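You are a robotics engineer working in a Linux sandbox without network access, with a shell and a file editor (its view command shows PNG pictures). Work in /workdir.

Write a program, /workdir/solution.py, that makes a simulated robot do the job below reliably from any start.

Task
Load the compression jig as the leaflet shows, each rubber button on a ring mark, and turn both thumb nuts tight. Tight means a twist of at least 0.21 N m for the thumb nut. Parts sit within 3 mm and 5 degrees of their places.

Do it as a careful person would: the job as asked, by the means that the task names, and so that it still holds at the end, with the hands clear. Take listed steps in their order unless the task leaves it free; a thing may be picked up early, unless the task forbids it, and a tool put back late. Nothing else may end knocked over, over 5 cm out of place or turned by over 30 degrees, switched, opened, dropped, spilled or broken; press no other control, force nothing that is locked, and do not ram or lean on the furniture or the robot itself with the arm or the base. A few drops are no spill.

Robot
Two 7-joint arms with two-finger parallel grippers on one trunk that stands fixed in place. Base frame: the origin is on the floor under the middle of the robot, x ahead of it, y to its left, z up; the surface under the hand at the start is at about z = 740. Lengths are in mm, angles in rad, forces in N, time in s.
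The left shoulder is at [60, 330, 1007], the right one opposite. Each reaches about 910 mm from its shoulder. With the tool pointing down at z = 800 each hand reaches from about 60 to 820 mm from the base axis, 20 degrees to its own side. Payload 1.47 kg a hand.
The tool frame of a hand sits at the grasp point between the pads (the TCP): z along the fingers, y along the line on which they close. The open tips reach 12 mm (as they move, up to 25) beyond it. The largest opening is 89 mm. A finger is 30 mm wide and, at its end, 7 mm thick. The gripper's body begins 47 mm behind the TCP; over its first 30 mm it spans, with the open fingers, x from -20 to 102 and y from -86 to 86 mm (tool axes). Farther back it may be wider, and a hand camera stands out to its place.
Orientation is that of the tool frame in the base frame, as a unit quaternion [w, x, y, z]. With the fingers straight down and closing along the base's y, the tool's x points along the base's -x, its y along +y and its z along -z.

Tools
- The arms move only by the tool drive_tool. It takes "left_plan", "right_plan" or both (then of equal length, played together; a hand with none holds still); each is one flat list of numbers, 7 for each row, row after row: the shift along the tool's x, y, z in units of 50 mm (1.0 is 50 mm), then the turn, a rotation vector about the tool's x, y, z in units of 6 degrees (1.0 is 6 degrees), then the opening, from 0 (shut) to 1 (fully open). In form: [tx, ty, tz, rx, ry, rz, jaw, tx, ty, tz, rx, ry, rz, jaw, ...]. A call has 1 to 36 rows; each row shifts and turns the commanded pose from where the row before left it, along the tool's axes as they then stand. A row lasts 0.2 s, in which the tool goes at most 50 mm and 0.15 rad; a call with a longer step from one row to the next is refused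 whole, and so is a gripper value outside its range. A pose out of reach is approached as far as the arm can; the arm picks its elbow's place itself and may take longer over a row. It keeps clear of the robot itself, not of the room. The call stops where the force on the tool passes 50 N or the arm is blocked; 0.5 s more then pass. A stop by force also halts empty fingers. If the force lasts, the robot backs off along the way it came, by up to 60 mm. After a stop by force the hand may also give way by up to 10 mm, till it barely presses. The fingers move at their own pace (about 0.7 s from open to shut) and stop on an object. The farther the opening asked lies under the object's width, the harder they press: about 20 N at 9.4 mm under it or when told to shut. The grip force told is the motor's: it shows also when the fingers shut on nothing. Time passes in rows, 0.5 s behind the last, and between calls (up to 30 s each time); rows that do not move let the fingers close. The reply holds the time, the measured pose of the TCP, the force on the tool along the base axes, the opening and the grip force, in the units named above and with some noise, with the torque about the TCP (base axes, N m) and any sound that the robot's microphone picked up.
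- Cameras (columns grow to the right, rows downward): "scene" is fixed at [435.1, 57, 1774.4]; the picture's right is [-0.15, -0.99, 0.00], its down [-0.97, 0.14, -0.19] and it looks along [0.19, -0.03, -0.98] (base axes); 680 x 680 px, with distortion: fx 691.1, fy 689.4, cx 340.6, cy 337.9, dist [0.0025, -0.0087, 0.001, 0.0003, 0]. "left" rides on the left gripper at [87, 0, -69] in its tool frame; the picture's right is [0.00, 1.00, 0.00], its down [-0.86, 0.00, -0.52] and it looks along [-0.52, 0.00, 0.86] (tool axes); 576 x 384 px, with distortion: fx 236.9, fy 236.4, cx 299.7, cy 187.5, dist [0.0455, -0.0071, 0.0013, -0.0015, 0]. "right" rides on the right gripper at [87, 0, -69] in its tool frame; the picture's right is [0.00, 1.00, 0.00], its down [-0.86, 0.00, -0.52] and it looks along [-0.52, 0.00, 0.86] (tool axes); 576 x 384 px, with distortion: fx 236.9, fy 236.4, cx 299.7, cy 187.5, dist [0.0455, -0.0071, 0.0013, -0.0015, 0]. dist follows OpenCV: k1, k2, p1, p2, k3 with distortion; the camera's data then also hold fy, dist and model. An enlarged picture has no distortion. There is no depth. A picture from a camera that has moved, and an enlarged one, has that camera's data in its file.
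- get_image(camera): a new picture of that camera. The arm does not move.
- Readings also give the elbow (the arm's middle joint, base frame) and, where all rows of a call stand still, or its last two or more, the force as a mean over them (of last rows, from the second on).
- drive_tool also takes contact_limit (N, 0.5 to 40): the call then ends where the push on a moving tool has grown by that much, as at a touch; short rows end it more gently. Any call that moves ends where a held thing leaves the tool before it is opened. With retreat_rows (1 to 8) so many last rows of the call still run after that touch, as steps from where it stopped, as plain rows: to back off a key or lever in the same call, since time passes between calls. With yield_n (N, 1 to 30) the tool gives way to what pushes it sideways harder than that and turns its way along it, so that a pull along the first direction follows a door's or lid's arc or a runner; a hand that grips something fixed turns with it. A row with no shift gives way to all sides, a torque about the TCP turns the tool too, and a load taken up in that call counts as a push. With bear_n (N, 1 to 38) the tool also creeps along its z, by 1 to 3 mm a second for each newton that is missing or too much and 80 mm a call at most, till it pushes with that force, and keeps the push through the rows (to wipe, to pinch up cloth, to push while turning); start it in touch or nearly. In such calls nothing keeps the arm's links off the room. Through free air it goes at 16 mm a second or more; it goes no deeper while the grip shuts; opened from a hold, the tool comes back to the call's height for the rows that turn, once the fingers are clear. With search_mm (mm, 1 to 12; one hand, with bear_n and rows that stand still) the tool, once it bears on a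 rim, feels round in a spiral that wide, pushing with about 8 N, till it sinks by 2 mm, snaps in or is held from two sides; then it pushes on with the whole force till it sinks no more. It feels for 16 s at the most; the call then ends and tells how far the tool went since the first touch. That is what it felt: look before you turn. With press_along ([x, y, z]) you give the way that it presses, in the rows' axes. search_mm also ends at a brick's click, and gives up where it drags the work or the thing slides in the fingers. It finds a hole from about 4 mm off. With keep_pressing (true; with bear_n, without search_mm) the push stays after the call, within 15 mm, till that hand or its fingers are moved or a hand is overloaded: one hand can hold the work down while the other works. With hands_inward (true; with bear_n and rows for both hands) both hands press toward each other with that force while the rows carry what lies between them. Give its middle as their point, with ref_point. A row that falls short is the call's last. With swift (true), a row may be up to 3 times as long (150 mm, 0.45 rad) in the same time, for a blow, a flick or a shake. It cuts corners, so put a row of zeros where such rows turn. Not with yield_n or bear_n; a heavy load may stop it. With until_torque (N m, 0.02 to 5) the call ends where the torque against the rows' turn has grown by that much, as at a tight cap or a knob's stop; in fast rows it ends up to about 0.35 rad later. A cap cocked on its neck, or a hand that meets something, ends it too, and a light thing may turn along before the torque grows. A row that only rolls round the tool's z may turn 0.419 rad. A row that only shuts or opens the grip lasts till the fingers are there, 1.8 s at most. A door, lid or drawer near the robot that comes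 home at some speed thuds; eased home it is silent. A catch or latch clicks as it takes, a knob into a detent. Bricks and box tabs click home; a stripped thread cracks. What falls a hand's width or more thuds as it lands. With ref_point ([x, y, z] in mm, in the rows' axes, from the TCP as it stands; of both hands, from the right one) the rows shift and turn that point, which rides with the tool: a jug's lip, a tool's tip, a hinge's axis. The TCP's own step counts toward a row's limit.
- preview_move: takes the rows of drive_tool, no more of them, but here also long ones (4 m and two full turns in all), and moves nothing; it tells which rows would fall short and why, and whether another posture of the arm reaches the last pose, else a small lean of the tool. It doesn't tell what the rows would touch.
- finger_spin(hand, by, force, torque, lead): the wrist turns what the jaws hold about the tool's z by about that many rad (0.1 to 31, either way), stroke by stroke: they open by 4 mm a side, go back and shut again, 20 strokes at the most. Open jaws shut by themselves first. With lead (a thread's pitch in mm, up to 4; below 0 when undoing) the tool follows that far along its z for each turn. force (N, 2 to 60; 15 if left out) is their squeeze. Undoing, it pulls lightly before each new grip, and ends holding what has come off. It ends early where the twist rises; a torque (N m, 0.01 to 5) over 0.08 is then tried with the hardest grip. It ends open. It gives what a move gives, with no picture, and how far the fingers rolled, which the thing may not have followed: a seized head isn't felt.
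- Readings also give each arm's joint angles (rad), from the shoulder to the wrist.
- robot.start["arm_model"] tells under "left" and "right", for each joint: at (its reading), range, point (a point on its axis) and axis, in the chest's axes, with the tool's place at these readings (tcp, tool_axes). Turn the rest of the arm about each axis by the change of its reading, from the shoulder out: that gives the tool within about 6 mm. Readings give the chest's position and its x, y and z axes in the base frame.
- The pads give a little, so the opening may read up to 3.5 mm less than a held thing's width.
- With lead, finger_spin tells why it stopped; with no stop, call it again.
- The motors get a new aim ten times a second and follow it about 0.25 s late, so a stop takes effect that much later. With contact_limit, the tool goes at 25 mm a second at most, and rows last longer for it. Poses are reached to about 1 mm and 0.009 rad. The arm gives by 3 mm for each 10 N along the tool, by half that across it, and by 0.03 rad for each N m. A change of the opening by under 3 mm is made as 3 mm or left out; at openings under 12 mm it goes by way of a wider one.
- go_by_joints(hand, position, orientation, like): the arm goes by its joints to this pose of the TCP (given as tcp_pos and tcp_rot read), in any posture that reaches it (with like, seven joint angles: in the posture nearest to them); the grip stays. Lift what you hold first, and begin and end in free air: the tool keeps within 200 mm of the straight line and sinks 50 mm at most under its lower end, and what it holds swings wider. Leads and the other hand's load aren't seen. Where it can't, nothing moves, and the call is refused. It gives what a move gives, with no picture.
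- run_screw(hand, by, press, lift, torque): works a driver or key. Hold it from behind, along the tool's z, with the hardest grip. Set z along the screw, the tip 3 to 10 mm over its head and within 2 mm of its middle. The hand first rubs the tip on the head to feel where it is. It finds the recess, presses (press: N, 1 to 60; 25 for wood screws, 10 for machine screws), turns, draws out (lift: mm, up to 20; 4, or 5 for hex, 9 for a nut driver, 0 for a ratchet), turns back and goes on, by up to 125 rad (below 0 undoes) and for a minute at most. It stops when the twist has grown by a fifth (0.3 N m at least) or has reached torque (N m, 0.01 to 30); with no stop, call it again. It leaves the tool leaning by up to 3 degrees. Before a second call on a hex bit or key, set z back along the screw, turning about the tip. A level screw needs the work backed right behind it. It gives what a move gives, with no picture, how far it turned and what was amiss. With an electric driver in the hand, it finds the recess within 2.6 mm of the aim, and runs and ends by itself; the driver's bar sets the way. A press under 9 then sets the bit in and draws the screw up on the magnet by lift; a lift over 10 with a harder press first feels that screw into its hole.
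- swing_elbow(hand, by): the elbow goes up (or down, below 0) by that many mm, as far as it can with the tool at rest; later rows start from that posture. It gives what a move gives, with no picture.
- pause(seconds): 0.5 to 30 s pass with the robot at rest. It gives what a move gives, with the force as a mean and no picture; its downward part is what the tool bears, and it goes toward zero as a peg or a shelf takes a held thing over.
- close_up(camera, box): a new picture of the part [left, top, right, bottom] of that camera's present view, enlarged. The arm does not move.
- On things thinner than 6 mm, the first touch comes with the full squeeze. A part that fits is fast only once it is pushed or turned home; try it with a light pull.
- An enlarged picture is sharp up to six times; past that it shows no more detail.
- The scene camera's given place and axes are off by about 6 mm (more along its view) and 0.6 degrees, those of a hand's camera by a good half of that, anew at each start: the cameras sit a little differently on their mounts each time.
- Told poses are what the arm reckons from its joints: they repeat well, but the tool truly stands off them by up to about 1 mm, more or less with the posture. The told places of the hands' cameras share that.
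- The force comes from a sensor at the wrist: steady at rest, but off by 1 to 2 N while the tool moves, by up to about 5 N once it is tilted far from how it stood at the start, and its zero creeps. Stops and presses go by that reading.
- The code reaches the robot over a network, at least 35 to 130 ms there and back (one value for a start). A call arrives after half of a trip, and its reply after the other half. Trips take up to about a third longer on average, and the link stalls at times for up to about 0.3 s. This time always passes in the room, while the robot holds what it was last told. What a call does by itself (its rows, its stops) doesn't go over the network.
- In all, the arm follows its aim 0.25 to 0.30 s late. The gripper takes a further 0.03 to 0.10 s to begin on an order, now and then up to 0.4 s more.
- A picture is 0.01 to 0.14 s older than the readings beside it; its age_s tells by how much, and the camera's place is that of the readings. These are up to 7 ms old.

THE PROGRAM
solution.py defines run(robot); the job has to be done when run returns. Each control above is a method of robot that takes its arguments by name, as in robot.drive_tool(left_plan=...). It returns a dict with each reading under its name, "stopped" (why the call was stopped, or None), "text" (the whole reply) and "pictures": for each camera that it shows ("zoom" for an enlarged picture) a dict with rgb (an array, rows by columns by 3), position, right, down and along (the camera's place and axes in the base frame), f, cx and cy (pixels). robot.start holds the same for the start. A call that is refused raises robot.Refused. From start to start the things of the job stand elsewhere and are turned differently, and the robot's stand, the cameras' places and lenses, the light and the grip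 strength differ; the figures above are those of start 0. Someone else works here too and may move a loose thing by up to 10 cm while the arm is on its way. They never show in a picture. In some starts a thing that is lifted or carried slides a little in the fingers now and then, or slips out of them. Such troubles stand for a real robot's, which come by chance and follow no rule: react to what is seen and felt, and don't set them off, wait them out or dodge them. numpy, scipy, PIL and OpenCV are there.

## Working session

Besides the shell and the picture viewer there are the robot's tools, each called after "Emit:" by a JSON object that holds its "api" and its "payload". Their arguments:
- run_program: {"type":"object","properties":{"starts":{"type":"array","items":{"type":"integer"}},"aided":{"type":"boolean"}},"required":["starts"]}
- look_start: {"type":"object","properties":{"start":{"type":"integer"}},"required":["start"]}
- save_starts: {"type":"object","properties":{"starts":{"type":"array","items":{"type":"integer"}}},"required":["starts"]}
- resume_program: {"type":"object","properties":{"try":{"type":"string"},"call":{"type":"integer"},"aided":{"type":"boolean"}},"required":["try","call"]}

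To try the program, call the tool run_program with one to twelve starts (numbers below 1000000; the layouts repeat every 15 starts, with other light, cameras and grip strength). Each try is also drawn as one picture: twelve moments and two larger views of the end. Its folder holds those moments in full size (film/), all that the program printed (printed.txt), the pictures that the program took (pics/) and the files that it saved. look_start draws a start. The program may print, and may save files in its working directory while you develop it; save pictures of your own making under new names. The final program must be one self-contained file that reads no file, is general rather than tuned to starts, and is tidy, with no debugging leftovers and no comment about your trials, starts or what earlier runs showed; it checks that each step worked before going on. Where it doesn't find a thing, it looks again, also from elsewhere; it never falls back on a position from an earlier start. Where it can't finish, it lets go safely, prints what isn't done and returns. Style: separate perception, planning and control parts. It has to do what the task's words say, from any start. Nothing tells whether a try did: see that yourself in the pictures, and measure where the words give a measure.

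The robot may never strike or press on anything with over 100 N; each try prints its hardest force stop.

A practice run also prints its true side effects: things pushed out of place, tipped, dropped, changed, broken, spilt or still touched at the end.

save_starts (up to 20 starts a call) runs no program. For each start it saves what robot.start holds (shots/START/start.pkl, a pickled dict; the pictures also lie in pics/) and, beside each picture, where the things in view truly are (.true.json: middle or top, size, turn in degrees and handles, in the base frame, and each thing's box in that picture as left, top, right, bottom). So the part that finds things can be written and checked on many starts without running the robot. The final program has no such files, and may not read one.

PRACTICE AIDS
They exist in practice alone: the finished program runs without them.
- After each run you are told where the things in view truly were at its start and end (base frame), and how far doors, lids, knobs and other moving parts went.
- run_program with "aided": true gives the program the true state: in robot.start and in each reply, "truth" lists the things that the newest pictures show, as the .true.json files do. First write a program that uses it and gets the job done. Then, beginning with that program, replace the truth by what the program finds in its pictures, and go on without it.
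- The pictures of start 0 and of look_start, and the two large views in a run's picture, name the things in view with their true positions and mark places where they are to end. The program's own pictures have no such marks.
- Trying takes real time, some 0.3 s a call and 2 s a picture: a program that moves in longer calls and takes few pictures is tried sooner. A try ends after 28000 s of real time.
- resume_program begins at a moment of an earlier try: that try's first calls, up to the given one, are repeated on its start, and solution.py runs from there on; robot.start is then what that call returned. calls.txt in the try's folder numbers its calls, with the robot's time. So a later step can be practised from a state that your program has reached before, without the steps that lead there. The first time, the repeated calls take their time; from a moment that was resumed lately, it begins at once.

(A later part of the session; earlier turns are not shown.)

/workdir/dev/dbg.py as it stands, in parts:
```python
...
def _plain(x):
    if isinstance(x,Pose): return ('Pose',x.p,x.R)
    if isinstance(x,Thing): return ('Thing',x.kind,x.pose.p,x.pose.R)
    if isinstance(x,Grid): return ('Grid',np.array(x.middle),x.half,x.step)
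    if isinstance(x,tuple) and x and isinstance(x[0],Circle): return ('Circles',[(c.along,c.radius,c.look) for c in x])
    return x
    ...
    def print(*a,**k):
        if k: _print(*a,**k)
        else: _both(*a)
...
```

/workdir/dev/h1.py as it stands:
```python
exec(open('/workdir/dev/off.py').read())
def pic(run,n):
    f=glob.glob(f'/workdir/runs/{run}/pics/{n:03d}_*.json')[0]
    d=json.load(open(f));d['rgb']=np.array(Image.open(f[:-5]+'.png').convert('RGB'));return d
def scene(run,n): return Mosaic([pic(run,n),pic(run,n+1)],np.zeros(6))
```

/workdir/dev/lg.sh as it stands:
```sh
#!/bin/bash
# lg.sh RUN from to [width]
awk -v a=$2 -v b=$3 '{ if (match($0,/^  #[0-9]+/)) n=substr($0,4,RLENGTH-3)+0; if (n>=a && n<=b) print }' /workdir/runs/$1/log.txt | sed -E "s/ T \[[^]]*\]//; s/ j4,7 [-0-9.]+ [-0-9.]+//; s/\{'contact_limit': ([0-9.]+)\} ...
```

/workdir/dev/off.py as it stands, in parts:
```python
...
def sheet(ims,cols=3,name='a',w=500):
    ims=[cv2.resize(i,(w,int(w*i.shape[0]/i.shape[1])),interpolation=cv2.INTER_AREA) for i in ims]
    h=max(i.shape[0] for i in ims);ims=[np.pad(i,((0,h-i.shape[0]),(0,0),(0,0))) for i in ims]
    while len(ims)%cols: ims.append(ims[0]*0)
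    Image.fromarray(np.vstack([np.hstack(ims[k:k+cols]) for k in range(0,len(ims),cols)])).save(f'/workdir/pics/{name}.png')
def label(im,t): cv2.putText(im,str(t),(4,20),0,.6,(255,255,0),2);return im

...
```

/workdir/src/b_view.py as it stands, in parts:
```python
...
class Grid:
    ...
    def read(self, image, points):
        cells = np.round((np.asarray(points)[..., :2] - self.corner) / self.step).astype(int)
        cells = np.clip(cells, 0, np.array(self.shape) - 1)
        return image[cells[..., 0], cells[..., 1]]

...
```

Emit:
{"api": "run_program", "payload": {"starts": [4022,4024,4029,4031,4034,4011], "aided": true}}

```text
start 4022: the program crashed; ended at 1680 s after 703 calls; force stops 0; side effects: none; picture: runs/030_start4022/film.png
truly, at the start (base frame, mm): jig base middle [758.0, -15.0, 785.0], turned -90.0 degrees; rubber button middle [583.0, -69.0, 746.0], turned -63.0 degrees; rubber button middle [820.0, -284.0, 746.0], turned -75.0 degrees; rubber button middle [781.0, -336.0, 746.0], turned -68.0 degrees; spacer ring middle [682.0, 78.0, 745.0], turned -72.0 degrees; spacer ring middle [688.0, -34.0, 745.0], turned -80.0 degrees; steel plate middle [569.0, 245.0, 758.0], turned -98.0 degrees; rubber button middle [634.0, -215.0, 746.0], turned -96.0 degrees; rubber button middle [570.0, -225.0, 746.0], turned -109.0 degrees; rubber button middle [678.0, -111.0, 746.0], turned -91.0 degrees; spacer ring middle [598.0, 97.0, 745.0], turned -97.0 degrees; spacer ring middle [636.0, 36.0, 745.0], turned -102.0 degrees; steel plate middle [648.0, 233.0, 758.0], turned -98.0 degrees; rubber button middle [711.0, -363.0, 746.0], turned -96.0 degrees; rubber button middle [752.0, -188.0, 746.0], turned -54.0 degrees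; rubber button middle [744.0, -268.0, 746.0], turned -83.0 degrees
truly, at the end (base frame, mm): jig base middle [720.0, -1.0, 785.0], turned -90.0 degrees; spacer ring middle [720.0, -73.0, 761.0], turned 118.0 degrees; steel plate middle [721.0, -2.0, 812.0], turned -90.0 degrees; spacer ring middle [721.0, 71.0, 781.0], turned -95.0 degrees; spacer ring middle [720.0, -74.0, 781.0], turned -113.0 degrees; steel plate middle [721.0, -2.0, 792.0], turned -90.0 degrees; spacer ring middle [721.0, 71.0, 801.0], turned -77.0 degrees; spacer ring middle [720.0, -73.0, 801.0], turned -90.0 degrees; steel plate middle [721.0, -1.0, 772.0], turned -90.0 degrees; thumb nut middle [720.0, -73.0, 824.0], turned 168.0 degrees; thumb nut middle [721.0, 71.0, 825.0], turned -58.0 degrees; locking pin middle [600.0, -460.0, 748.0], turned -90.0 degrees; locking pin middle [600.0, -515.0, 748.0], turned -90.0 degrees; support anvil middle [713.0, -478.0, 771.0], turned -90.0 degrees; loading beam middle [588.0, -720.0, 755.0], turned -90.0 degrees; support anvil middle [713.0, -542.0, 771.0], turned -90.0 degrees
#36 DROP spacer [731. -97. 853.] 
#36 Setback: the spacer part has left the right hand
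#53 DROP spacer [696. -36. 773.] 
#53 Setback: the spacer part has left the right hand
#138 DROP black [645. -38. 796.] 
#138 Setback: the black part has left the left hand
#202 DROP plate [728. 221. 785.] 
#202 Setback: the plate part has left the left hand
#278 DROP red [ 697. -144.  818.] 
#278 Setback: the red part has left the right hand
#310 DROP red [ 659. -156.  799.] 
#310 Setback: the red part has left the right hand
#372 DROP red [626.  30. 776.] 
#372 Setback: the red part has left the right hand
#393 DROP red [721.  -2. 805.] 
#393 Setback: the red part has left the right hand
#413 DROP plate [648. 233. 785.] 
#413 Setback: the plate part has left the left hand
#431 Setback: the plate part has left the left hand
Traceback (most recent call last):
  File "solution.py", line 2181, in run
    _pk.dump(_LOG,open('log.pkl','wb'));_pk.dump(_TR,open('truth.pkl','wb'));_print('real %.0f s, cpu %.0f s'%(_time.time()-t,_time.process_time()))
    ~~~~~~~~^^^^^^^^^^^^^^^^^^^^^^^^^^^
_pickle.PicklingError: Can't pickle <class '<run_path>.Thing'>: import of module '<run_path>' failed

start 4024: the program crashed; ended at 280 s after 140 calls; force stops 0; side effects: none; picture: runs/030_start4024/film.png
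truly, at the start (base frame, mm): jig base middle [758.0, -15.0, 785.0], turned -90.0 degrees; rubber button middle [592.0, -194.0, 746.0], turned -93.0 degrees; rubber button middle [665.0, -241.0, 746.0], turned -90.0 degrees; rubber button middle [794.0, -347.0, 746.0], turned -121.0 degrees; spacer ring middle [674.0, 47.0, 745.0], turned -84.0 degrees; spacer ring middle [592.0, 64.0, 745.0], turned -87.0 degrees; steel plate middle [600.0, 223.0, 758.0], turned -82.0 degrees; rubber button middle [641.0, -188.0, 746.0], turned -103.0 degrees; rubber button middle [563.0, -269.0, 746.0], turned -125.0 degrees; rubber button middle [769.0, -184.0, 746.0], turned -80.0 degrees; spacer ring middle [540.0, 13.0, 745.0], turned -80.0 degrees; spacer ring middle [635.0, -1.0, 745.0], turned -88.0 degrees; steel plate middle [679.0, 233.0, 758.0], turned -82.0 degrees; rubber button middle [717.0, -368.0, 746.0], turned -109.0 degrees; rubber button middle [700.0, -170.0, 746.0], turned -97.0 degrees; rubber button middle [769.0, -257.0, 746.0], turned -108.0 degrees
truly, at the end (base frame, mm): jig base middle [758.0, -15.0, 785.0], turned -90.0 degrees; rubber button middle [592.0, -194.0, 746.0], turned -93.0 degrees; rubber button middle [665.0, -241.0, 746.0], turned -90.0 degrees; rubber button middle [794.0, -347.0, 746.0], turned -121.0 degrees; spacer ring middle [674.0, 47.0, 745.0], turned -84.0 degrees; spacer ring middle [592.0, 64.0, 745.0], turned -87.0 degrees; steel plate middle [600.0, 223.0, 758.0], turned -82.0 degrees; rubber button middle [641.0, -188.0, 746.0], turned -103.0 degrees; rubber button middle [563.0, -269.0, 746.0], turned -125.0 degrees; rubber button middle [769.0, -184.0, 746.0], turned -80.0 degrees; spacer ring middle [540.0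, 13.0, 745.0], turned -80.0 degrees; spacer ring middle [635.0, -1.0, 745.0], turned -88.0 degrees; steel plate middle [679.0, 233.0, 758.0], turned -82.0 degrees; rubber button middle [717.0, -368.0, 746.0], turned -109.0 degrees; rubber button middle [700.0, -170.0, 746.0], turned -97.0 degrees; rubber button middle [769.0, -257.0, 746.0], turned -108.0 degrees
#39 DROP spacer [758. -87. 848.] 
#39 Setback: the spacer part has left the right hand
#51 Setback: the spacer part stands on its edge where no finger can tip it over
#62 Setback: the spacer part stands on its edge where no finger can tip it over
#73 Setback: the spacer part stands on its edge where no finger can tip it over
#84 Setback: the spacer part stands on its edge where no finger can tip it over
#95 Setback: the spacer part stands on its edge where no finger can tip it over
#106 Setback: the spacer part stands on its edge where no finger can tip it over
#117 Setback: the spacer part stands on its edge where no finger can tip it over
#128 Setback: the spacer part is not where it seemed to be
#139 Setback: the spacer part stands on its edge where no finger can tip it over
#140 Not done: the nuts are not tight; parts not in the jig: 3 black, 3 red, 3 green, 6 spacer, 2 nut, 3 plate
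Traceback (most recent call last):
  File "solution.py", line 2181, in run
    _pk.dump(_LOG,open('log.pkl','wb'));_pk.dump(_TR,open('truth.pkl','wb'));_print('real %.0f s, cpu %.0f s'%(_time.time()-t,_time.process_time()))
    ~~~~~~~~^^^^^^^^^^^^^^^^^^^^^^^^^^^
_pickle.PicklingError: Can't pickle <class '<run_path>.Thing'>: import of module '<run_path>' failed

start 4029: the program crashed; ended at 720 s after 386 calls; force stops 0; side effects: none; picture: runs/030_start4029/film.png
truly, at the start (base frame, mm): jig base middle [758.0, -15.0, 785.0], turned -90.0 degrees; rubber button middle [571.0, -190.0, 746.0], turned -86.0 degrees; rubber button middle [674.0, -238.0, 746.0], turned -97.0 degrees; rubber button middle [782.0, -329.0, 746.0], turned -109.0 degrees; spacer ring middle [680.0, -42.0, 745.0], turned -102.0 degrees; spacer ring middle [678.0, 24.0, 745.0], turned -90.0 degrees; steel plate middle [559.0, 199.0, 758.0], turned -87.0 degrees; rubber button middle [616.0, -254.0, 746.0], turned -97.0 degrees; rubber button middle [683.0, -300.0, 746.0], turned -57.0 degrees; rubber button middle [740.0, -177.0, 746.0], turned -66.0 degrees; spacer ring middle [536.0, 2.0, 745.0], turned -118.0 degrees; spacer ring middle [599.0, 62.0, 745.0], turned -66.0 degrees; steel plate middle [639.0, 204.0, 758.0], turned -87.0 degrees; rubber button middle [699.0, -359.0, 746.0], turned -111.0 degrees; rubber button middle [665.0, -189.0, 746.0], turned -105.0 degrees; rubber button middle [792.0, -178.0, 746.0], turned -107.0 degrees
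truly, at the end (base frame, mm): jig base middle [720.0, -3.0, 785.0], turned -90.0 degrees; spacer ring middle [677.0, -44.0, 751.0], turned -88.0 degrees; steel plate middle [559.0, 199.0, 758.0], turned -87.0 degrees; spacer ring middle [720.0, -75.0, 801.0], turned -139.0 degrees; steel plate middle [721.0, -3.0, 793.0], turned -90.0 degrees; rubber button middle [699.0, -359.0, 746.0], turned -111.0 degrees; rubber button middle [665.0, -189.0, 746.0], turned -105.0 degrees; rubber button middle [792.0, -178.0, 746.0], turned -107.0 degrees; steel plate middle [721.0, -2.0, 772.0], turned -90.0 degrees; thumb nut middle [530.0, -133.0, 748.0], turned -74.0 degrees; thumb nut middle [640.0, -118.0, 748.0], turned -93.0 degrees; locking pin middle [600.0, -460.0, 748.0], turned -90.0 degrees; locking pin middle [600.0, -515.0, 748.0], turned -90.0 degrees; support anvil middle [713.0, -478.0, 771.0], turned -90.0 degrees; loading beam middle [588.0, -720.0, 755.0], turned -90.0 degrees; plate rest middle [639.0, 204.0, 747.0], turned -87.0 degrees
#36 DROP spacer [712. -61. 854.] spacer  [681, -44, 751] t90
#36 Setback: the spacer part has left the left hand
#48 Setback: the spacer part is not where it seemed to be
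#59 Setback: the spacer part stands on its edge where no finger can tip it over
#140 DROP black [ 782. -329.  777.] spacer  [677, -44, 751] t90
#140 Setback: the black part has left the right hand
#322 Setback: no spacer part can be gripped
#328 Setback: no spacer part can be gripped
#334 Setback: no spacer part can be gripped
#340 Setback: no spacer part can be gripped
#350 Setback: the spacer part is not where it seemed to be
#357 Setback: no spacer part can be gripped
#363 Setback: no spacer part can be gripped
#373 Setback: the spacer part is not where it seemed to be
#380 Setback: no spacer part can be gripped
#386 Setback: no spacer part can be gripped
#386 Not done: the nuts are not tight; parts not in the jig: 3 green, 1 spacer, 2 nut, 1 plate
Traceback (most recent call last):
  File "solution.py", line 2181, in run
    _pk.dump(_LOG,open('log.pkl','wb'));_pk.dump(_TR,open('truth.pkl','wb'));_print('real %.0f s, cpu %.0f s'%(_time.time()-t,_time.process_time()))
    ~~~~~~~~^^^^^^^^^^^^^^^^^^^^^^^^^^^
_pickle.PicklingError: Can't pickle <class '<run_path>.Thing'>: import of module '<run_path>' failed

start 4031: the program crashed; ended at 1240 s after 650 calls; force stops 0; side effects: none; picture: runs/030_start4031/film.png
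truly, at the start (base frame, mm): jig base middle [758.0, -15.0, 785.0], turned -90.0 degrees; rubber button middle [636.0, -190.0, 746.0], turned -62.0 degrees; rubber button middle [707.0, -251.0, 746.0], turned -97.0 degrees; rubber button middle [762.0, -340.0, 746.0], turned -66.0 degrees; spacer ring middle [682.0, -53.0, 745.0], turned -86.0 degrees; spacer ring middle [680.0, 67.0, 745.0], turned -111.0 degrees; steel plate middle [545.0, 191.0, 758.0], turned -90.0 degrees; rubber button middle [569.0, -217.0, 746.0], turned -101.0 degrees; rubber button middle [681.0, -353.0, 746.0], turned -111.0 degrees; rubber button middle [738.0, -167.0, 746.0], turned -104.0 degrees; spacer ring middle [552.0, 8.0, 745.0], turned -123.0 degrees; spacer ring middle [672.0, 8.0, 745.0], turned -104.0 degrees; steel plate middle [625.0, 191.0, 758.0], turned -90.0 degrees; rubber button middle [586.0, -294.0, 746.0], turned -79.0 degrees; rubber button middle [687.0, -199.0, 746.0], turned -90.0 degrees; rubber button middle [790.0, -263.0, 746.0], turned -86.0 degrees
truly, at the end (base frame, mm): jig base middle [719.0, -6.0, 785.0], turned -90.0 degrees; spacer ring middle [719.0, 66.0, 781.0], turned 156.0 degrees; steel plate middle [720.0, -6.0, 772.0], turned -90.0 degrees; rubber button middle [720.0, 32.0, 783.0], turned -32.0 degrees; rubber button middle [720.0, -6.0, 783.0], turned 91.0 degrees; rubber button middle [720.0, -45.0, 783.0], turned -43.0 degrees; spacer ring middle [719.0, -77.0, 781.0], turned -131.0 degrees; spacer ring middle [719.0, -78.0, 761.0], turned -140.0 degrees; steel plate middle [642.0, 51.0, 760.0], turned -90.0 degrees; rubber button middle [586.0, -294.0, 746.0], turned -79.0 degrees; rubber button middle [687.0, -199.0, 746.0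], turned -90.0 degrees; rubber button middle [790.0, -263.0, 746.0], turned -86.0 degrees; spacer ring middle [628.0, 9.0, 745.0], turned -100.0 degrees; spacer ring middle [629.0, 60.0, 745.0], turned -57.0 degrees; steel plate middle [669.0, 53.0, 758.0], turned -98.0 degrees; thumb nut middle [589.0, -118.0, 748.0], turned -100.0 degrees
#32 Setback: the jaws did not close on the spacer part
#50 DROP spacer [719. -74. 854.] 
#50 Setback: the spacer part has left the right hand
#68 DROP spacer [711. -64. 854.] 
#68 Setback: the spacer part has left the left hand
#85 DROP spacer [672. -53. 773.] 
#85 Setback: the spacer part has left the left hand
#119 DROP spacer [679.  68. 774.] 
#119 Setback: the spacer part has left the right hand
#157 DROP nut [577. -70. 790.] 
#157 Setback: the nut part has left the right hand
#239 DROP plate [671.  -6. 852.] 
#239 Setback: the plate part has left the left hand
#260 DROP plate [678.  -6. 852.] steel p [643, 46, 760] t14
#260 Setback: the plate part has left the left hand
#317 Setback: the spacer part has left the left hand
#366 DROP red [ 698. -164.  826.] steel p [643, 46, 760] t14
#366 Setback: the red part has left the right hand
#412 Setback: a finger met something beside the plate part
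#428 Setback: a finger met something beside the plate part
#444 Setback: a finger met something beside the plate part
#472 Setback: the right hand did not get to its place
#507 Setback: no plate part is in sight
#541 Setback: no plate part is in sight
#568 Setback: no plate part can be gripped
#595 Setback: no plate part can be gripped
#622 Setback: no plate part can be gripped
#649 Setback: no plate part can be gripped
#650 Not done: the nuts are not tight; parts not in the jig: 3 green, 2 spacer, 2 nut, 2 plate
Traceback (most recent call last):
  File "solution.py", line 2181, in run
    _pk.dump(_LOG,open('log.pkl','wb'));_pk.dump(_TR,open('truth.pkl','wb'));_print('real %.0f s, cpu %.0f s'%(_time.time()-t,_time.process_time()))
    ~~~~~~~~^^^^^^^^^^^^^^^^^^^^^^^^^^^
_pickle.PicklingError: Can't pickle <class '<run_path>.Thing'>: import of module '<run_path>' failed

start 4034: the program crashed; ended at 774 s after 397 calls; force stops 0; side effects: cs red on the floor; picture: runs/030_start4034/film.png
truly, at the start (base frame, mm): jig base middle [758.0, -15.0, 785.0], turned -90.0 degrees; rubber button middle [642.0, -178.0, 746.0], turned -104.0 degrees; rubber button middle [698.0, -254.0, 746.0], turned -84.0 degrees; rubber button middle [853.0, -293.0, 746.0], turned -52.0 degrees; spacer ring middle [524.0, 47.0, 745.0], turned -112.0 degrees; spacer ring middle [657.0, 60.0, 745.0], turned -70.0 degrees; steel plate middle [578.0, 202.0, 758.0], turned -84.0 degrees; rubber button middle [572.0, -231.0, 746.0], turned -107.0 degrees; rubber button middle [747.0, -322.0, 746.0], turned -66.0 degrees; rubber button middle [750.0, -154.0, 746.0], turned -100.0 degrees; spacer ring middle [611.0, 70.0, 745.0], turned -103.0 degrees; spacer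 ring middle [687.0, -56.0, 745.0], turned -79.0 degrees; steel plate middle [658.0, 210.0, 758.0], turned -84.0 degrees; rubber button middle [641.0, -344.0, 746.0], turned -60.0 degrees; rubber button middle [694.0, -202.0, 746.0], turned -101.0 degrees; rubber button middle [749.0, -227.0, 746.0], turned -100.0 degrees
truly, at the end (base frame, mm): jig base middle [720.0, 0.0, 785.0], turned -90.0 degrees; spacer ring middle [524.0, 47.0, 745.0], turned -112.0 degrees; spacer ring middle [720.0, 72.0, 781.0], turned 123.0 degrees; steel plate middle [578.0, 202.0, 758.0], turned -84.0 degrees; rubber button middle [691.0, -110.0, 755.0], turned -55.0 degrees; rubber button middle [721.0, -39.0, 783.0], turned 19.0 degrees; spacer ring middle [720.0, -72.0, 781.0], turned -124.0 degrees; steel plate middle [720.0, -1.0, 772.0], turned -90.0 degrees; rubber button middle [641.0, -344.0, 746.0], turned -60.0 degrees; rubber button middle [694.0, -202.0, 746.0], turned -101.0 degrees; rubber button middle [749.0, -227.0, 746.0], turned -100.0 degrees; spacer ring middle [535.0, -90.0, 745.0], turned -55.0 degrees; steel plate middle [737.0, 219.0, 758.0], turned -84.0 degrees; thumb nut middle [568.0, -144.0, 748.0], turned -95.0 degrees; thumb nut middle [633.0, -106.0, 748.0], turned -109.0 degrees; locking pin middle [600.0, -460.0, 748.0], turned -90.0 degrees
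#36 DROP spacer [703. -70. 837.] 
#36 Setback: the spacer part has left the right hand
#68 Setback: the spacer part has left the right hand
#149 DROP black [ 707. -134.  846.] spacer  [632, 112, 751] t90
#149 Setback: the black part has left the right hand
#190 DROP plate [719.  -1. 844.] spacer  [632, 112, 751] t90
#190 Setback: the plate part has left the left hand
#224 Setback: the spacer part stood on its edge and has been tipped over
#245 DROP spacer [719.  71. 849.] 
#245 Setback: the spacer part has left the left hand
#280 DROP red [712. -58. 856.] 
#280 Setback: the red part has left the right hand
#298 DROP red [ 730. -199.  788.] 
#298 Setback: the red part has left the right hand
#330 DROP red [697. -48. 856.] rubber  [693, -117, 754] t91
#330 Setback: the red part has left the right hand
#347 Setback: the red part stood on its edge and has been tipped over
#355 Setback: no red part can be gripped
#361 Setback: no red part can be gripped
#367 Setback: no red part can be gripped
#373 Setback: no red part can be gripped
#379 Setback: no red part can be gripped
#385 Setback: no red part can be gripped
#391 Setback: no red part can be gripped
#397 Setback: no red part can be gripped
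#397 Not done: the nuts are not tight; parts not in the jig: 2 red, 3 green, 2 spacer, 2 nut, 2 plate
Traceback (most recent call last):
  File "solution.py", line 2181, in run
    _pk.dump(_LOG,open('log.pkl','wb'));_pk.dump(_TR,open('truth.pkl','wb'));_print('real %.0f s, cpu %.0f s'%(_time.time()-t,_time.process_time()))
    ~~~~~~~~^^^^^^^^^^^^^^^^^^^^^^^^^^^
_pickle.PicklingError: Can't pickle <class '<run_path>.Thing'>: import of module '<run_path>' failed

start 4011: the program crashed; ended at 852 s after 458 calls; force stops 0; side effects: none; picture: runs/030_start4011/film.png
truly, at the start (base frame, mm): jig base middle [758.0, -15.0, 785.0], turned -90.0 degrees; rubber button middle [606.0, -165.0, 746.0], turned -103.0 degrees; rubber button middle [553.0, -204.0, 746.0], turned -90.0 degrees; rubber button middle [816.0, -202.0, 746.0], turned -91.0 degrees; spacer ring middle [553.0, 113.0, 745.0], turned -65.0 degrees; spacer ring middle [674.0, -7.0, 745.0], turned -97.0 degrees; steel plate middle [623.0, 236.0, 758.0], turned -97.0 degrees; rubber button middle [639.0, -224.0, 746.0], turned -85.0 degrees; rubber button middle [703.0, -243.0, 746.0], turned -89.0 degrees; rubber button middle [755.0, -191.0, 746.0], turned -92.0 degrees; spacer ring middle [631.0, 65.0, 745.0], turned -106.0 degrees; spacer ring middle [692.0, 88.0, 745.0], turned -92.0 degrees; steel plate middle [702.0, 226.0, 758.0], turned -97.0 degrees; rubber button middle [689.0, -342.0, 746.0], turned -90.0 degrees; rubber button middle [691.0, -159.0, 746.0], turned -91.0 degrees; rubber button middle [769.0, -268.0, 746.0], turned -98.0 degrees
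truly, at the end (base frame, mm): jig base middle [719.0, 0.0, 785.0], turned -90.0 degrees; spacer ring middle [553.0, 113.0, 745.0], turned -65.0 degrees; steel plate middle [623.0, 236.0, 758.0], turned -97.0 degrees; rubber button middle [721.0, -2.0, 783.0], turned -25.0 degrees; rubber button middle [673.0, 57.0, 755.0], turned 173.0 degrees; rubber button middle [720.0, -38.0, 783.0], turned -32.0 degrees; spacer ring middle [720.0, 72.0, 781.0], turned -106.0 degrees; spacer ring middle [720.0, 72.0, 761.0], turned -93.0 degrees; steel plate middle [720.0, 0.0, 772.0], turned -90.0 degrees; rubber button middle [689.0, -342.0, 746.0], turned -90.0 degrees; rubber button middle [691.0, -159.0, 746.0], turned -91.0 degrees; rubber button middle [769.0, -268.0, 746.0], turned -98.0 degrees; spacer ring middle [719.0, -72.0, 781.0], turned 133.0 degrees; spacer ring middle [588.0, -32.0, 745.0], turned -69.0 degrees; steel plate middle [782.0, 216.0, 758.0], turned -97.0 degrees; thumb nut middle [556.0, -105.0, 748.0], turned -79.0 degrees
#36 DROP spacer [709. -45. 841.] 
#36 Setback: the spacer part has left the left hand
#149 DROP black [ 554. -203.  776.] 
#149 Setback: the black part has left the right hand
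#206 DROP spacer [701. -79. 853.] spacer  [624, -98, 751] t90
#206 Setback: the spacer part has left the right hand
#224 Setback: the spacer part stood on its edge and has been tipped over
#241 DROP spacer [647. -95. 773.] 
#241 Setback: the spacer part has left the right hand
#259 DROP spacer [700. -79. 853.] 
#259 Setback: the spacer part has left the right hand
#277 DROP spacer [669. -82. 844.] 
#277 Setback: the spacer part has left the right hand
#346 DROP red [720.  -0. 831.] 
#346 Setback: the red part has left the right hand
#364 DROP red [625.  60. 769.] rubber  [673, 57, 755] t53
#364 Setback: the red part has left the right hand
#381 DROP red [ 639. -223.  777.] rubber  [673, 57, 755] t53
#381 Setback: the red part has left the right hand
#403 Setback: no red part can be gripped
#410 Setback: no red part can be gripped
#416 Setback: no red part can be gripped
#422 Setback: no red part can be gripped
#428 Setback: no red part can be gripped
#434 Setback: no red part can be gripped
#440 Setback: no red part can be gripped
#446 Setback: no red part can be gripped
#452 Setback: no red part can be gripped
#458 Setback: no red part can be gripped
#458 Not done: the nuts are not tight; parts not in the jig: 1 red, 3 green, 2 spacer, 2 nut, 2 plate
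Traceback (most recent call last):
  File "solution.py", line 2181, in run
    _pk.dump(_LOG,open('log.pkl','wb'));_pk.dump(_TR,open('truth.pkl','wb'));_print('real %.0f s, cpu %.0f s'%(_time.time()-t,_time.process_time()))
    ~~~~~~~~^^^^^^^^^^^^^^^^^^^^^^^^^^^
_pickle.PicklingError: Can't pickle <class '<run_path>.Thing'>: import of module '<run_path>' failed
```

```bash
cd /workdir; python - <<'EOF'
s=open('/workdir/dev/dbg.py').read()
s=s.replace("    if isinstance(x,Grid):","    if isinstance(x,list): return [_plain(y) for y in x]\n    if isinstance(x,Grid):")
open('/workdir/dev/dbg.py','w').write(s)
EOF
cat > /tmp/b.py <<'EOF'
exec(open('/workdir/dev/h1.py').read())
import os
ims=[]
for run,k in (('030_start4024',-1),('030_start4029',-1),('030_start4031',-1),('030_start4034',-1),('030_start4011',-1)):
    ns=sorted(int(os.path.basename(f)[:3]) for f in glob.glob(f'/workdir/runs/{run}/pics/*_zoom.png'))
    z=[n for n in ns if pic(run,n)['position'][2]<1500 and 380<pic(run,n)['f']<480]
    ims.append(label(pic(run,z[k])['rgb'].copy(),run[-4:]+' %d'%z[k]))
run='030_start4031'
f=sorted(glob.glob(f'/workdir/runs/{run}/pics/4[3-5]*_left.png'));print(f[-2:])
ims.append(np.array(Image.open(f[0]).convert('RGB')))
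sheet(ims,3,w=460)
EOF
python /tmp/b.py; dev/lg.sh 030_start4031 400 430 150 | grep -v 'swing'| cut -c1-150 | head -40
```

```text
[]
 #400 r n8 [719.8 29.6 807.3] F [0.7, 0.2, -0.2] w 27.6 20.9 cl3.0 
 #401 r n1 [719.8 29.7 807.4] F [0.6, 0.3, -0.1] w 38.4 0.1 
 #402 r n6 [719.7 30.1 863.6] F [0.6, -0.1, -0.4] w 38.4 0.1 
 #403 r n20 [328.8 -430.8 927.5] F [0.1, -0.1, -0.4] w 38.4 0.0 
 #404 l n18 [674. 1.3 881.1] F [0.8, -0.1, -0.3] w 88.8 0.1 
 #406 look l f445
 = jig [718.83 -5.38 756. ] 90.5 [0.25 -0.18 0. ] [0. 0. 0.07] q0.67
 = marks [719.7 -7.17 792.18] [-1.8 -0.86 -4.82] [0. 0. -1.28] q0.24
 = spacer_score q0.67
 = spacer_score q0.62
 = find_round_parts red(720,-6)0.98 red(720,-44)0.96 red(720,32)0.96 spa(718,66)0.63 spa(720,-76)0.58
 = find_hints spa(682,-40)0.00 spa(711,92)0.00 spa(721,62)0.00 spa(722,-74)0.00
 = round_part red [720.47 -5.78 789. ] [0.25 0.3 0. ] q0.93
 = round_part red [719.81 -44.31 789. ] [-0.42 -0.43 0. ] q0.91
 = round_part red [720.1 32.38 789. ] [-0.13 -0.04 0. ] q0.91
 = plan_filling r plate(640,48)>(718,-5) l12 h90/90 d0 r3.6/20.0
 #407 l n18 [330.1 430.3 928.5] F [0.8, -0.1, -0.3] w 88.8 0.0 
 #408 r n19 [643.3 42.6 833.3] F [0.6, -0.2, -0.1] w 55.7 0.0 
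 #410 look r f237
 = plate [641.4 46.18 761.83] [-2.2 -0.45 -0.17] [-1.6 -1.04 -0.91] q0.54
 #411 r n5 [640.7 41.1 788.1] F [0.4, 0.1, -0.3] w 55.7 0.0 
 #412 r n6 [641.1 41. 787.5] F [-0.7, -0.4, 0.8] w 55.2 0.0 cl4.0 STOP4 the force on the tool cha
!! Setback: a finger met something beside the plate part
 #413 r n20 [331.4 -430.7 930.9] F [0.2, 0.1, -0.4] w 55.7 0.0 
 #414 r n18 [674.3 -13.4 879.9] F [0.2, 0.1, -0.5] w 88.3 0.0 
 #416 look r f422
 = jig [718.83 -4.6 756. ] 90.7 [0.78 -0.01 0. ] [0. 0. 0.25] q0.60
 = marks [719.9 -5.97 793.72] [-1.38 -1.06 -3.28] [0. 0. -0.81] q0.23
 = spacer_score q0.52
 = spacer_score q0.58
 = find_round_parts red(720,-5)0.97 red(720,33)0.96 red(720,-43)0.94 spa(720,-76)0.60 spa(718,67)0.57
 = find_hints bla(708,91)0.00 bla(721,-72)0.00 bla(723,62)0.00 spa(681,-38)0.00 spa(691,4)0.00
 = round_part red [720.18 -5.32 789. ] [-0.05 -0.02 0. ] q0.91
 = round_part red [720.03 33.17 789. ] [-0.2 -0.03 0. ] q0.91
 = round_part red [720.09 -43.45 789. ] [-0.14 -0.35 0. ] q0.86
 #417 r n18 [328.4 -428.9 930.5] F [0.3, 0.0, -0.5] w 88.3 0.1 
 = survey_bench gre(587,-294)0.95 gre(791,-262)0.95 gre(688,-199)0.95 nut(588,-119)0.94 nut(605,-36)0.88 pla(641,48)0.44 spa(820,-464)0.00 spa(600,119
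 #420 l n19 [673.8 -12.9 880.6] F [0.7, 0.0, -0.9] w 88.8 0.1 
 #422 look l f444
 = jig [718.87 -5.43 756. ] 90.4 [-0.83 -0.03 0. ] [0. 0. -0.34] q0.66Traceback (most recent call last):
  File "/tmp/b.py", line 10, in <module>
    ims.append(np.array(Image.open(f[0]).convert('RGB')))
                                   ~^^^
IndexError: list index out of range
```

View /workdir/pics/a.png

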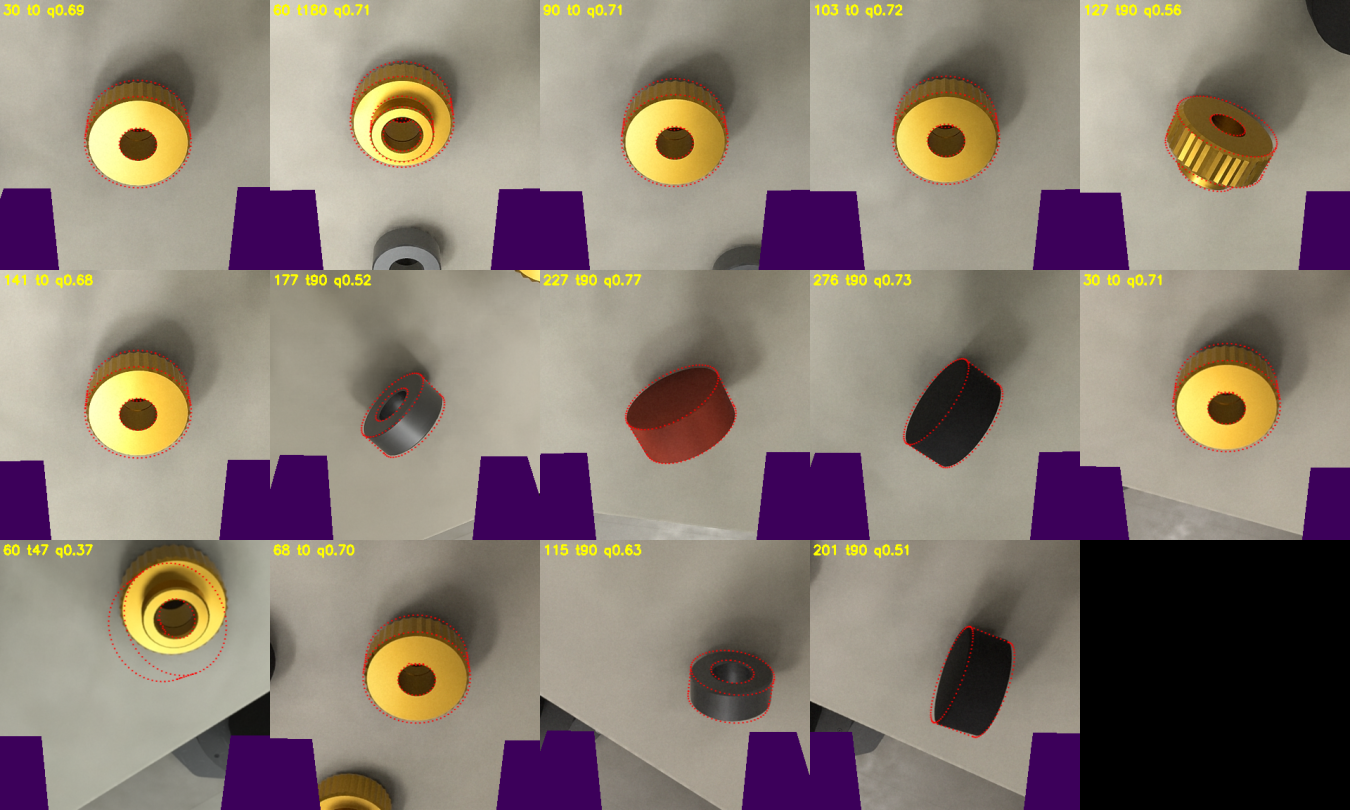

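```bash
cd /workdir; sed -i 's/4\[3-5\]\*_left.png/4[3-5]*_right.png/' /tmp/b.py; python /tmp/b.py && echo ok
```

```text
['/workdir/runs/030_start4031/pics/435_right.png', '/workdir/runs/030_start4031/pics/455_right.png']
ok
```

View /workdir/pics/a.png

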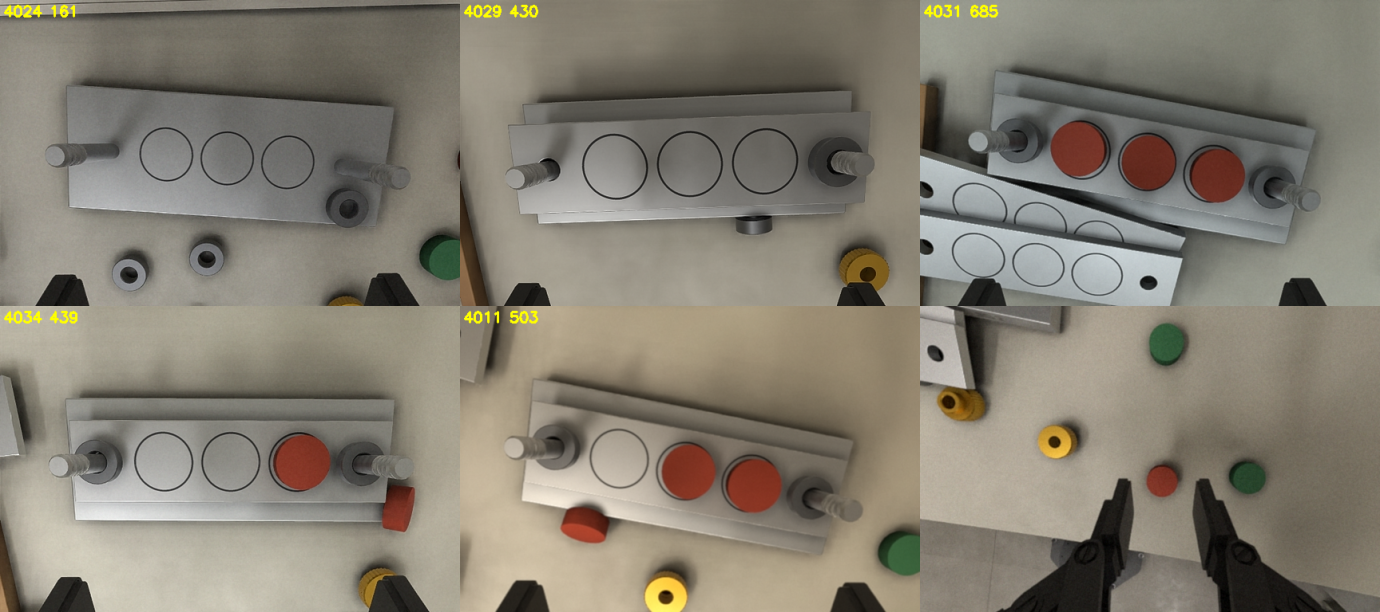

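```bash
cd /workdir; dev/lg.sh 030_start4024 40 62 200 | grep -v '^ #.* n[0-9]' | sed -E 's/survey_bench.*/survey/' | head -24; cat > /tmp/b.py <<'EOF'
exec(open('/workdir/dev/h1.py').read())
import os
run='030_start4024'
fs=sorted(glob.glob(f'/workdir/runs/{run}/pics/0[4-7]*.png'));print([os.path.basename(f) for f in fs])
EOF
python /tmp/b.py
```

```text
 #44 look r f438
 = jig [758.16 -15.29 756. ] 90.0 [-0.06 -0.07 0. ] [0. 0. -0.] q0.71
 = spacer_score q0.14
 = spacer_score q0.03
 = find_round_parts spa(733,-92)0.83 spa(681,42)0.73 spa(694,-6)0.73
 = find_hints spa(683,-96)0.00 spa(695,36)0.00 spa(713,-10)0.00
 = round_part spacer [732.7 -91.72 765.4 ] [-0.26 0.58 0. ] q0.78
 = survey
 = plan_aside r spacer(732,-91)>(593,-43) l12 h20/30 d0 r9.6/20.0
 #50 look r f237
 = upright | 
 = find_hints nut(733,-34)0.00 spa(745,-94)0.00
 #51 look r f778
 = resting spacer [757.19 -83.49 768. ] tilt 90 yaw 108 q0.44
!! Setback: the spacer part stands on its edge where no finger can tip it over
 #55 look l f421
 = jig [757.95 -15.05 756. ] 90.1 [0.25 0.22 0. ] [0. 0. 0.1] q0.67
 = spacer_score q0.12
 = spacer_score q0.09
 = find_round_parts spa(733,-91)0.82 spa(694,-7)0.68
 = find_hints spa(681,-92)0.00 spa(695,36)0.00 spa(711,-8)0.00 spa(758,-95)0.00
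 = round_part spacer [733.04 -91.4 765.4 ] [0.3 -0.05 0. ] q0.83
 = survey
 = plan_aside r spacer(733,-91)>(593,-43) l12 h20/30 d0 r9.4/20.0
['045_zoom.png', '049_scene.png', '056_zoom.png', '059_zoom.png', '060_zoom.png', '064_right.png', '065_zoom.png', '071_zoom.png', '073_zoom.png', '074_zoom.png', '078_right.png', '079_zoom.png']
```

```bash
cd /workdir; cat > /tmp/b.py <<'EOF'
exec(open('/workdir/dev/h1.py').read())
run='030_start4024'
sheet([pic(run,64)['rgb'],pic(run,65)['rgb']],2,w=500)
EOF
python /tmp/b.py
```

```text
(no output)
```

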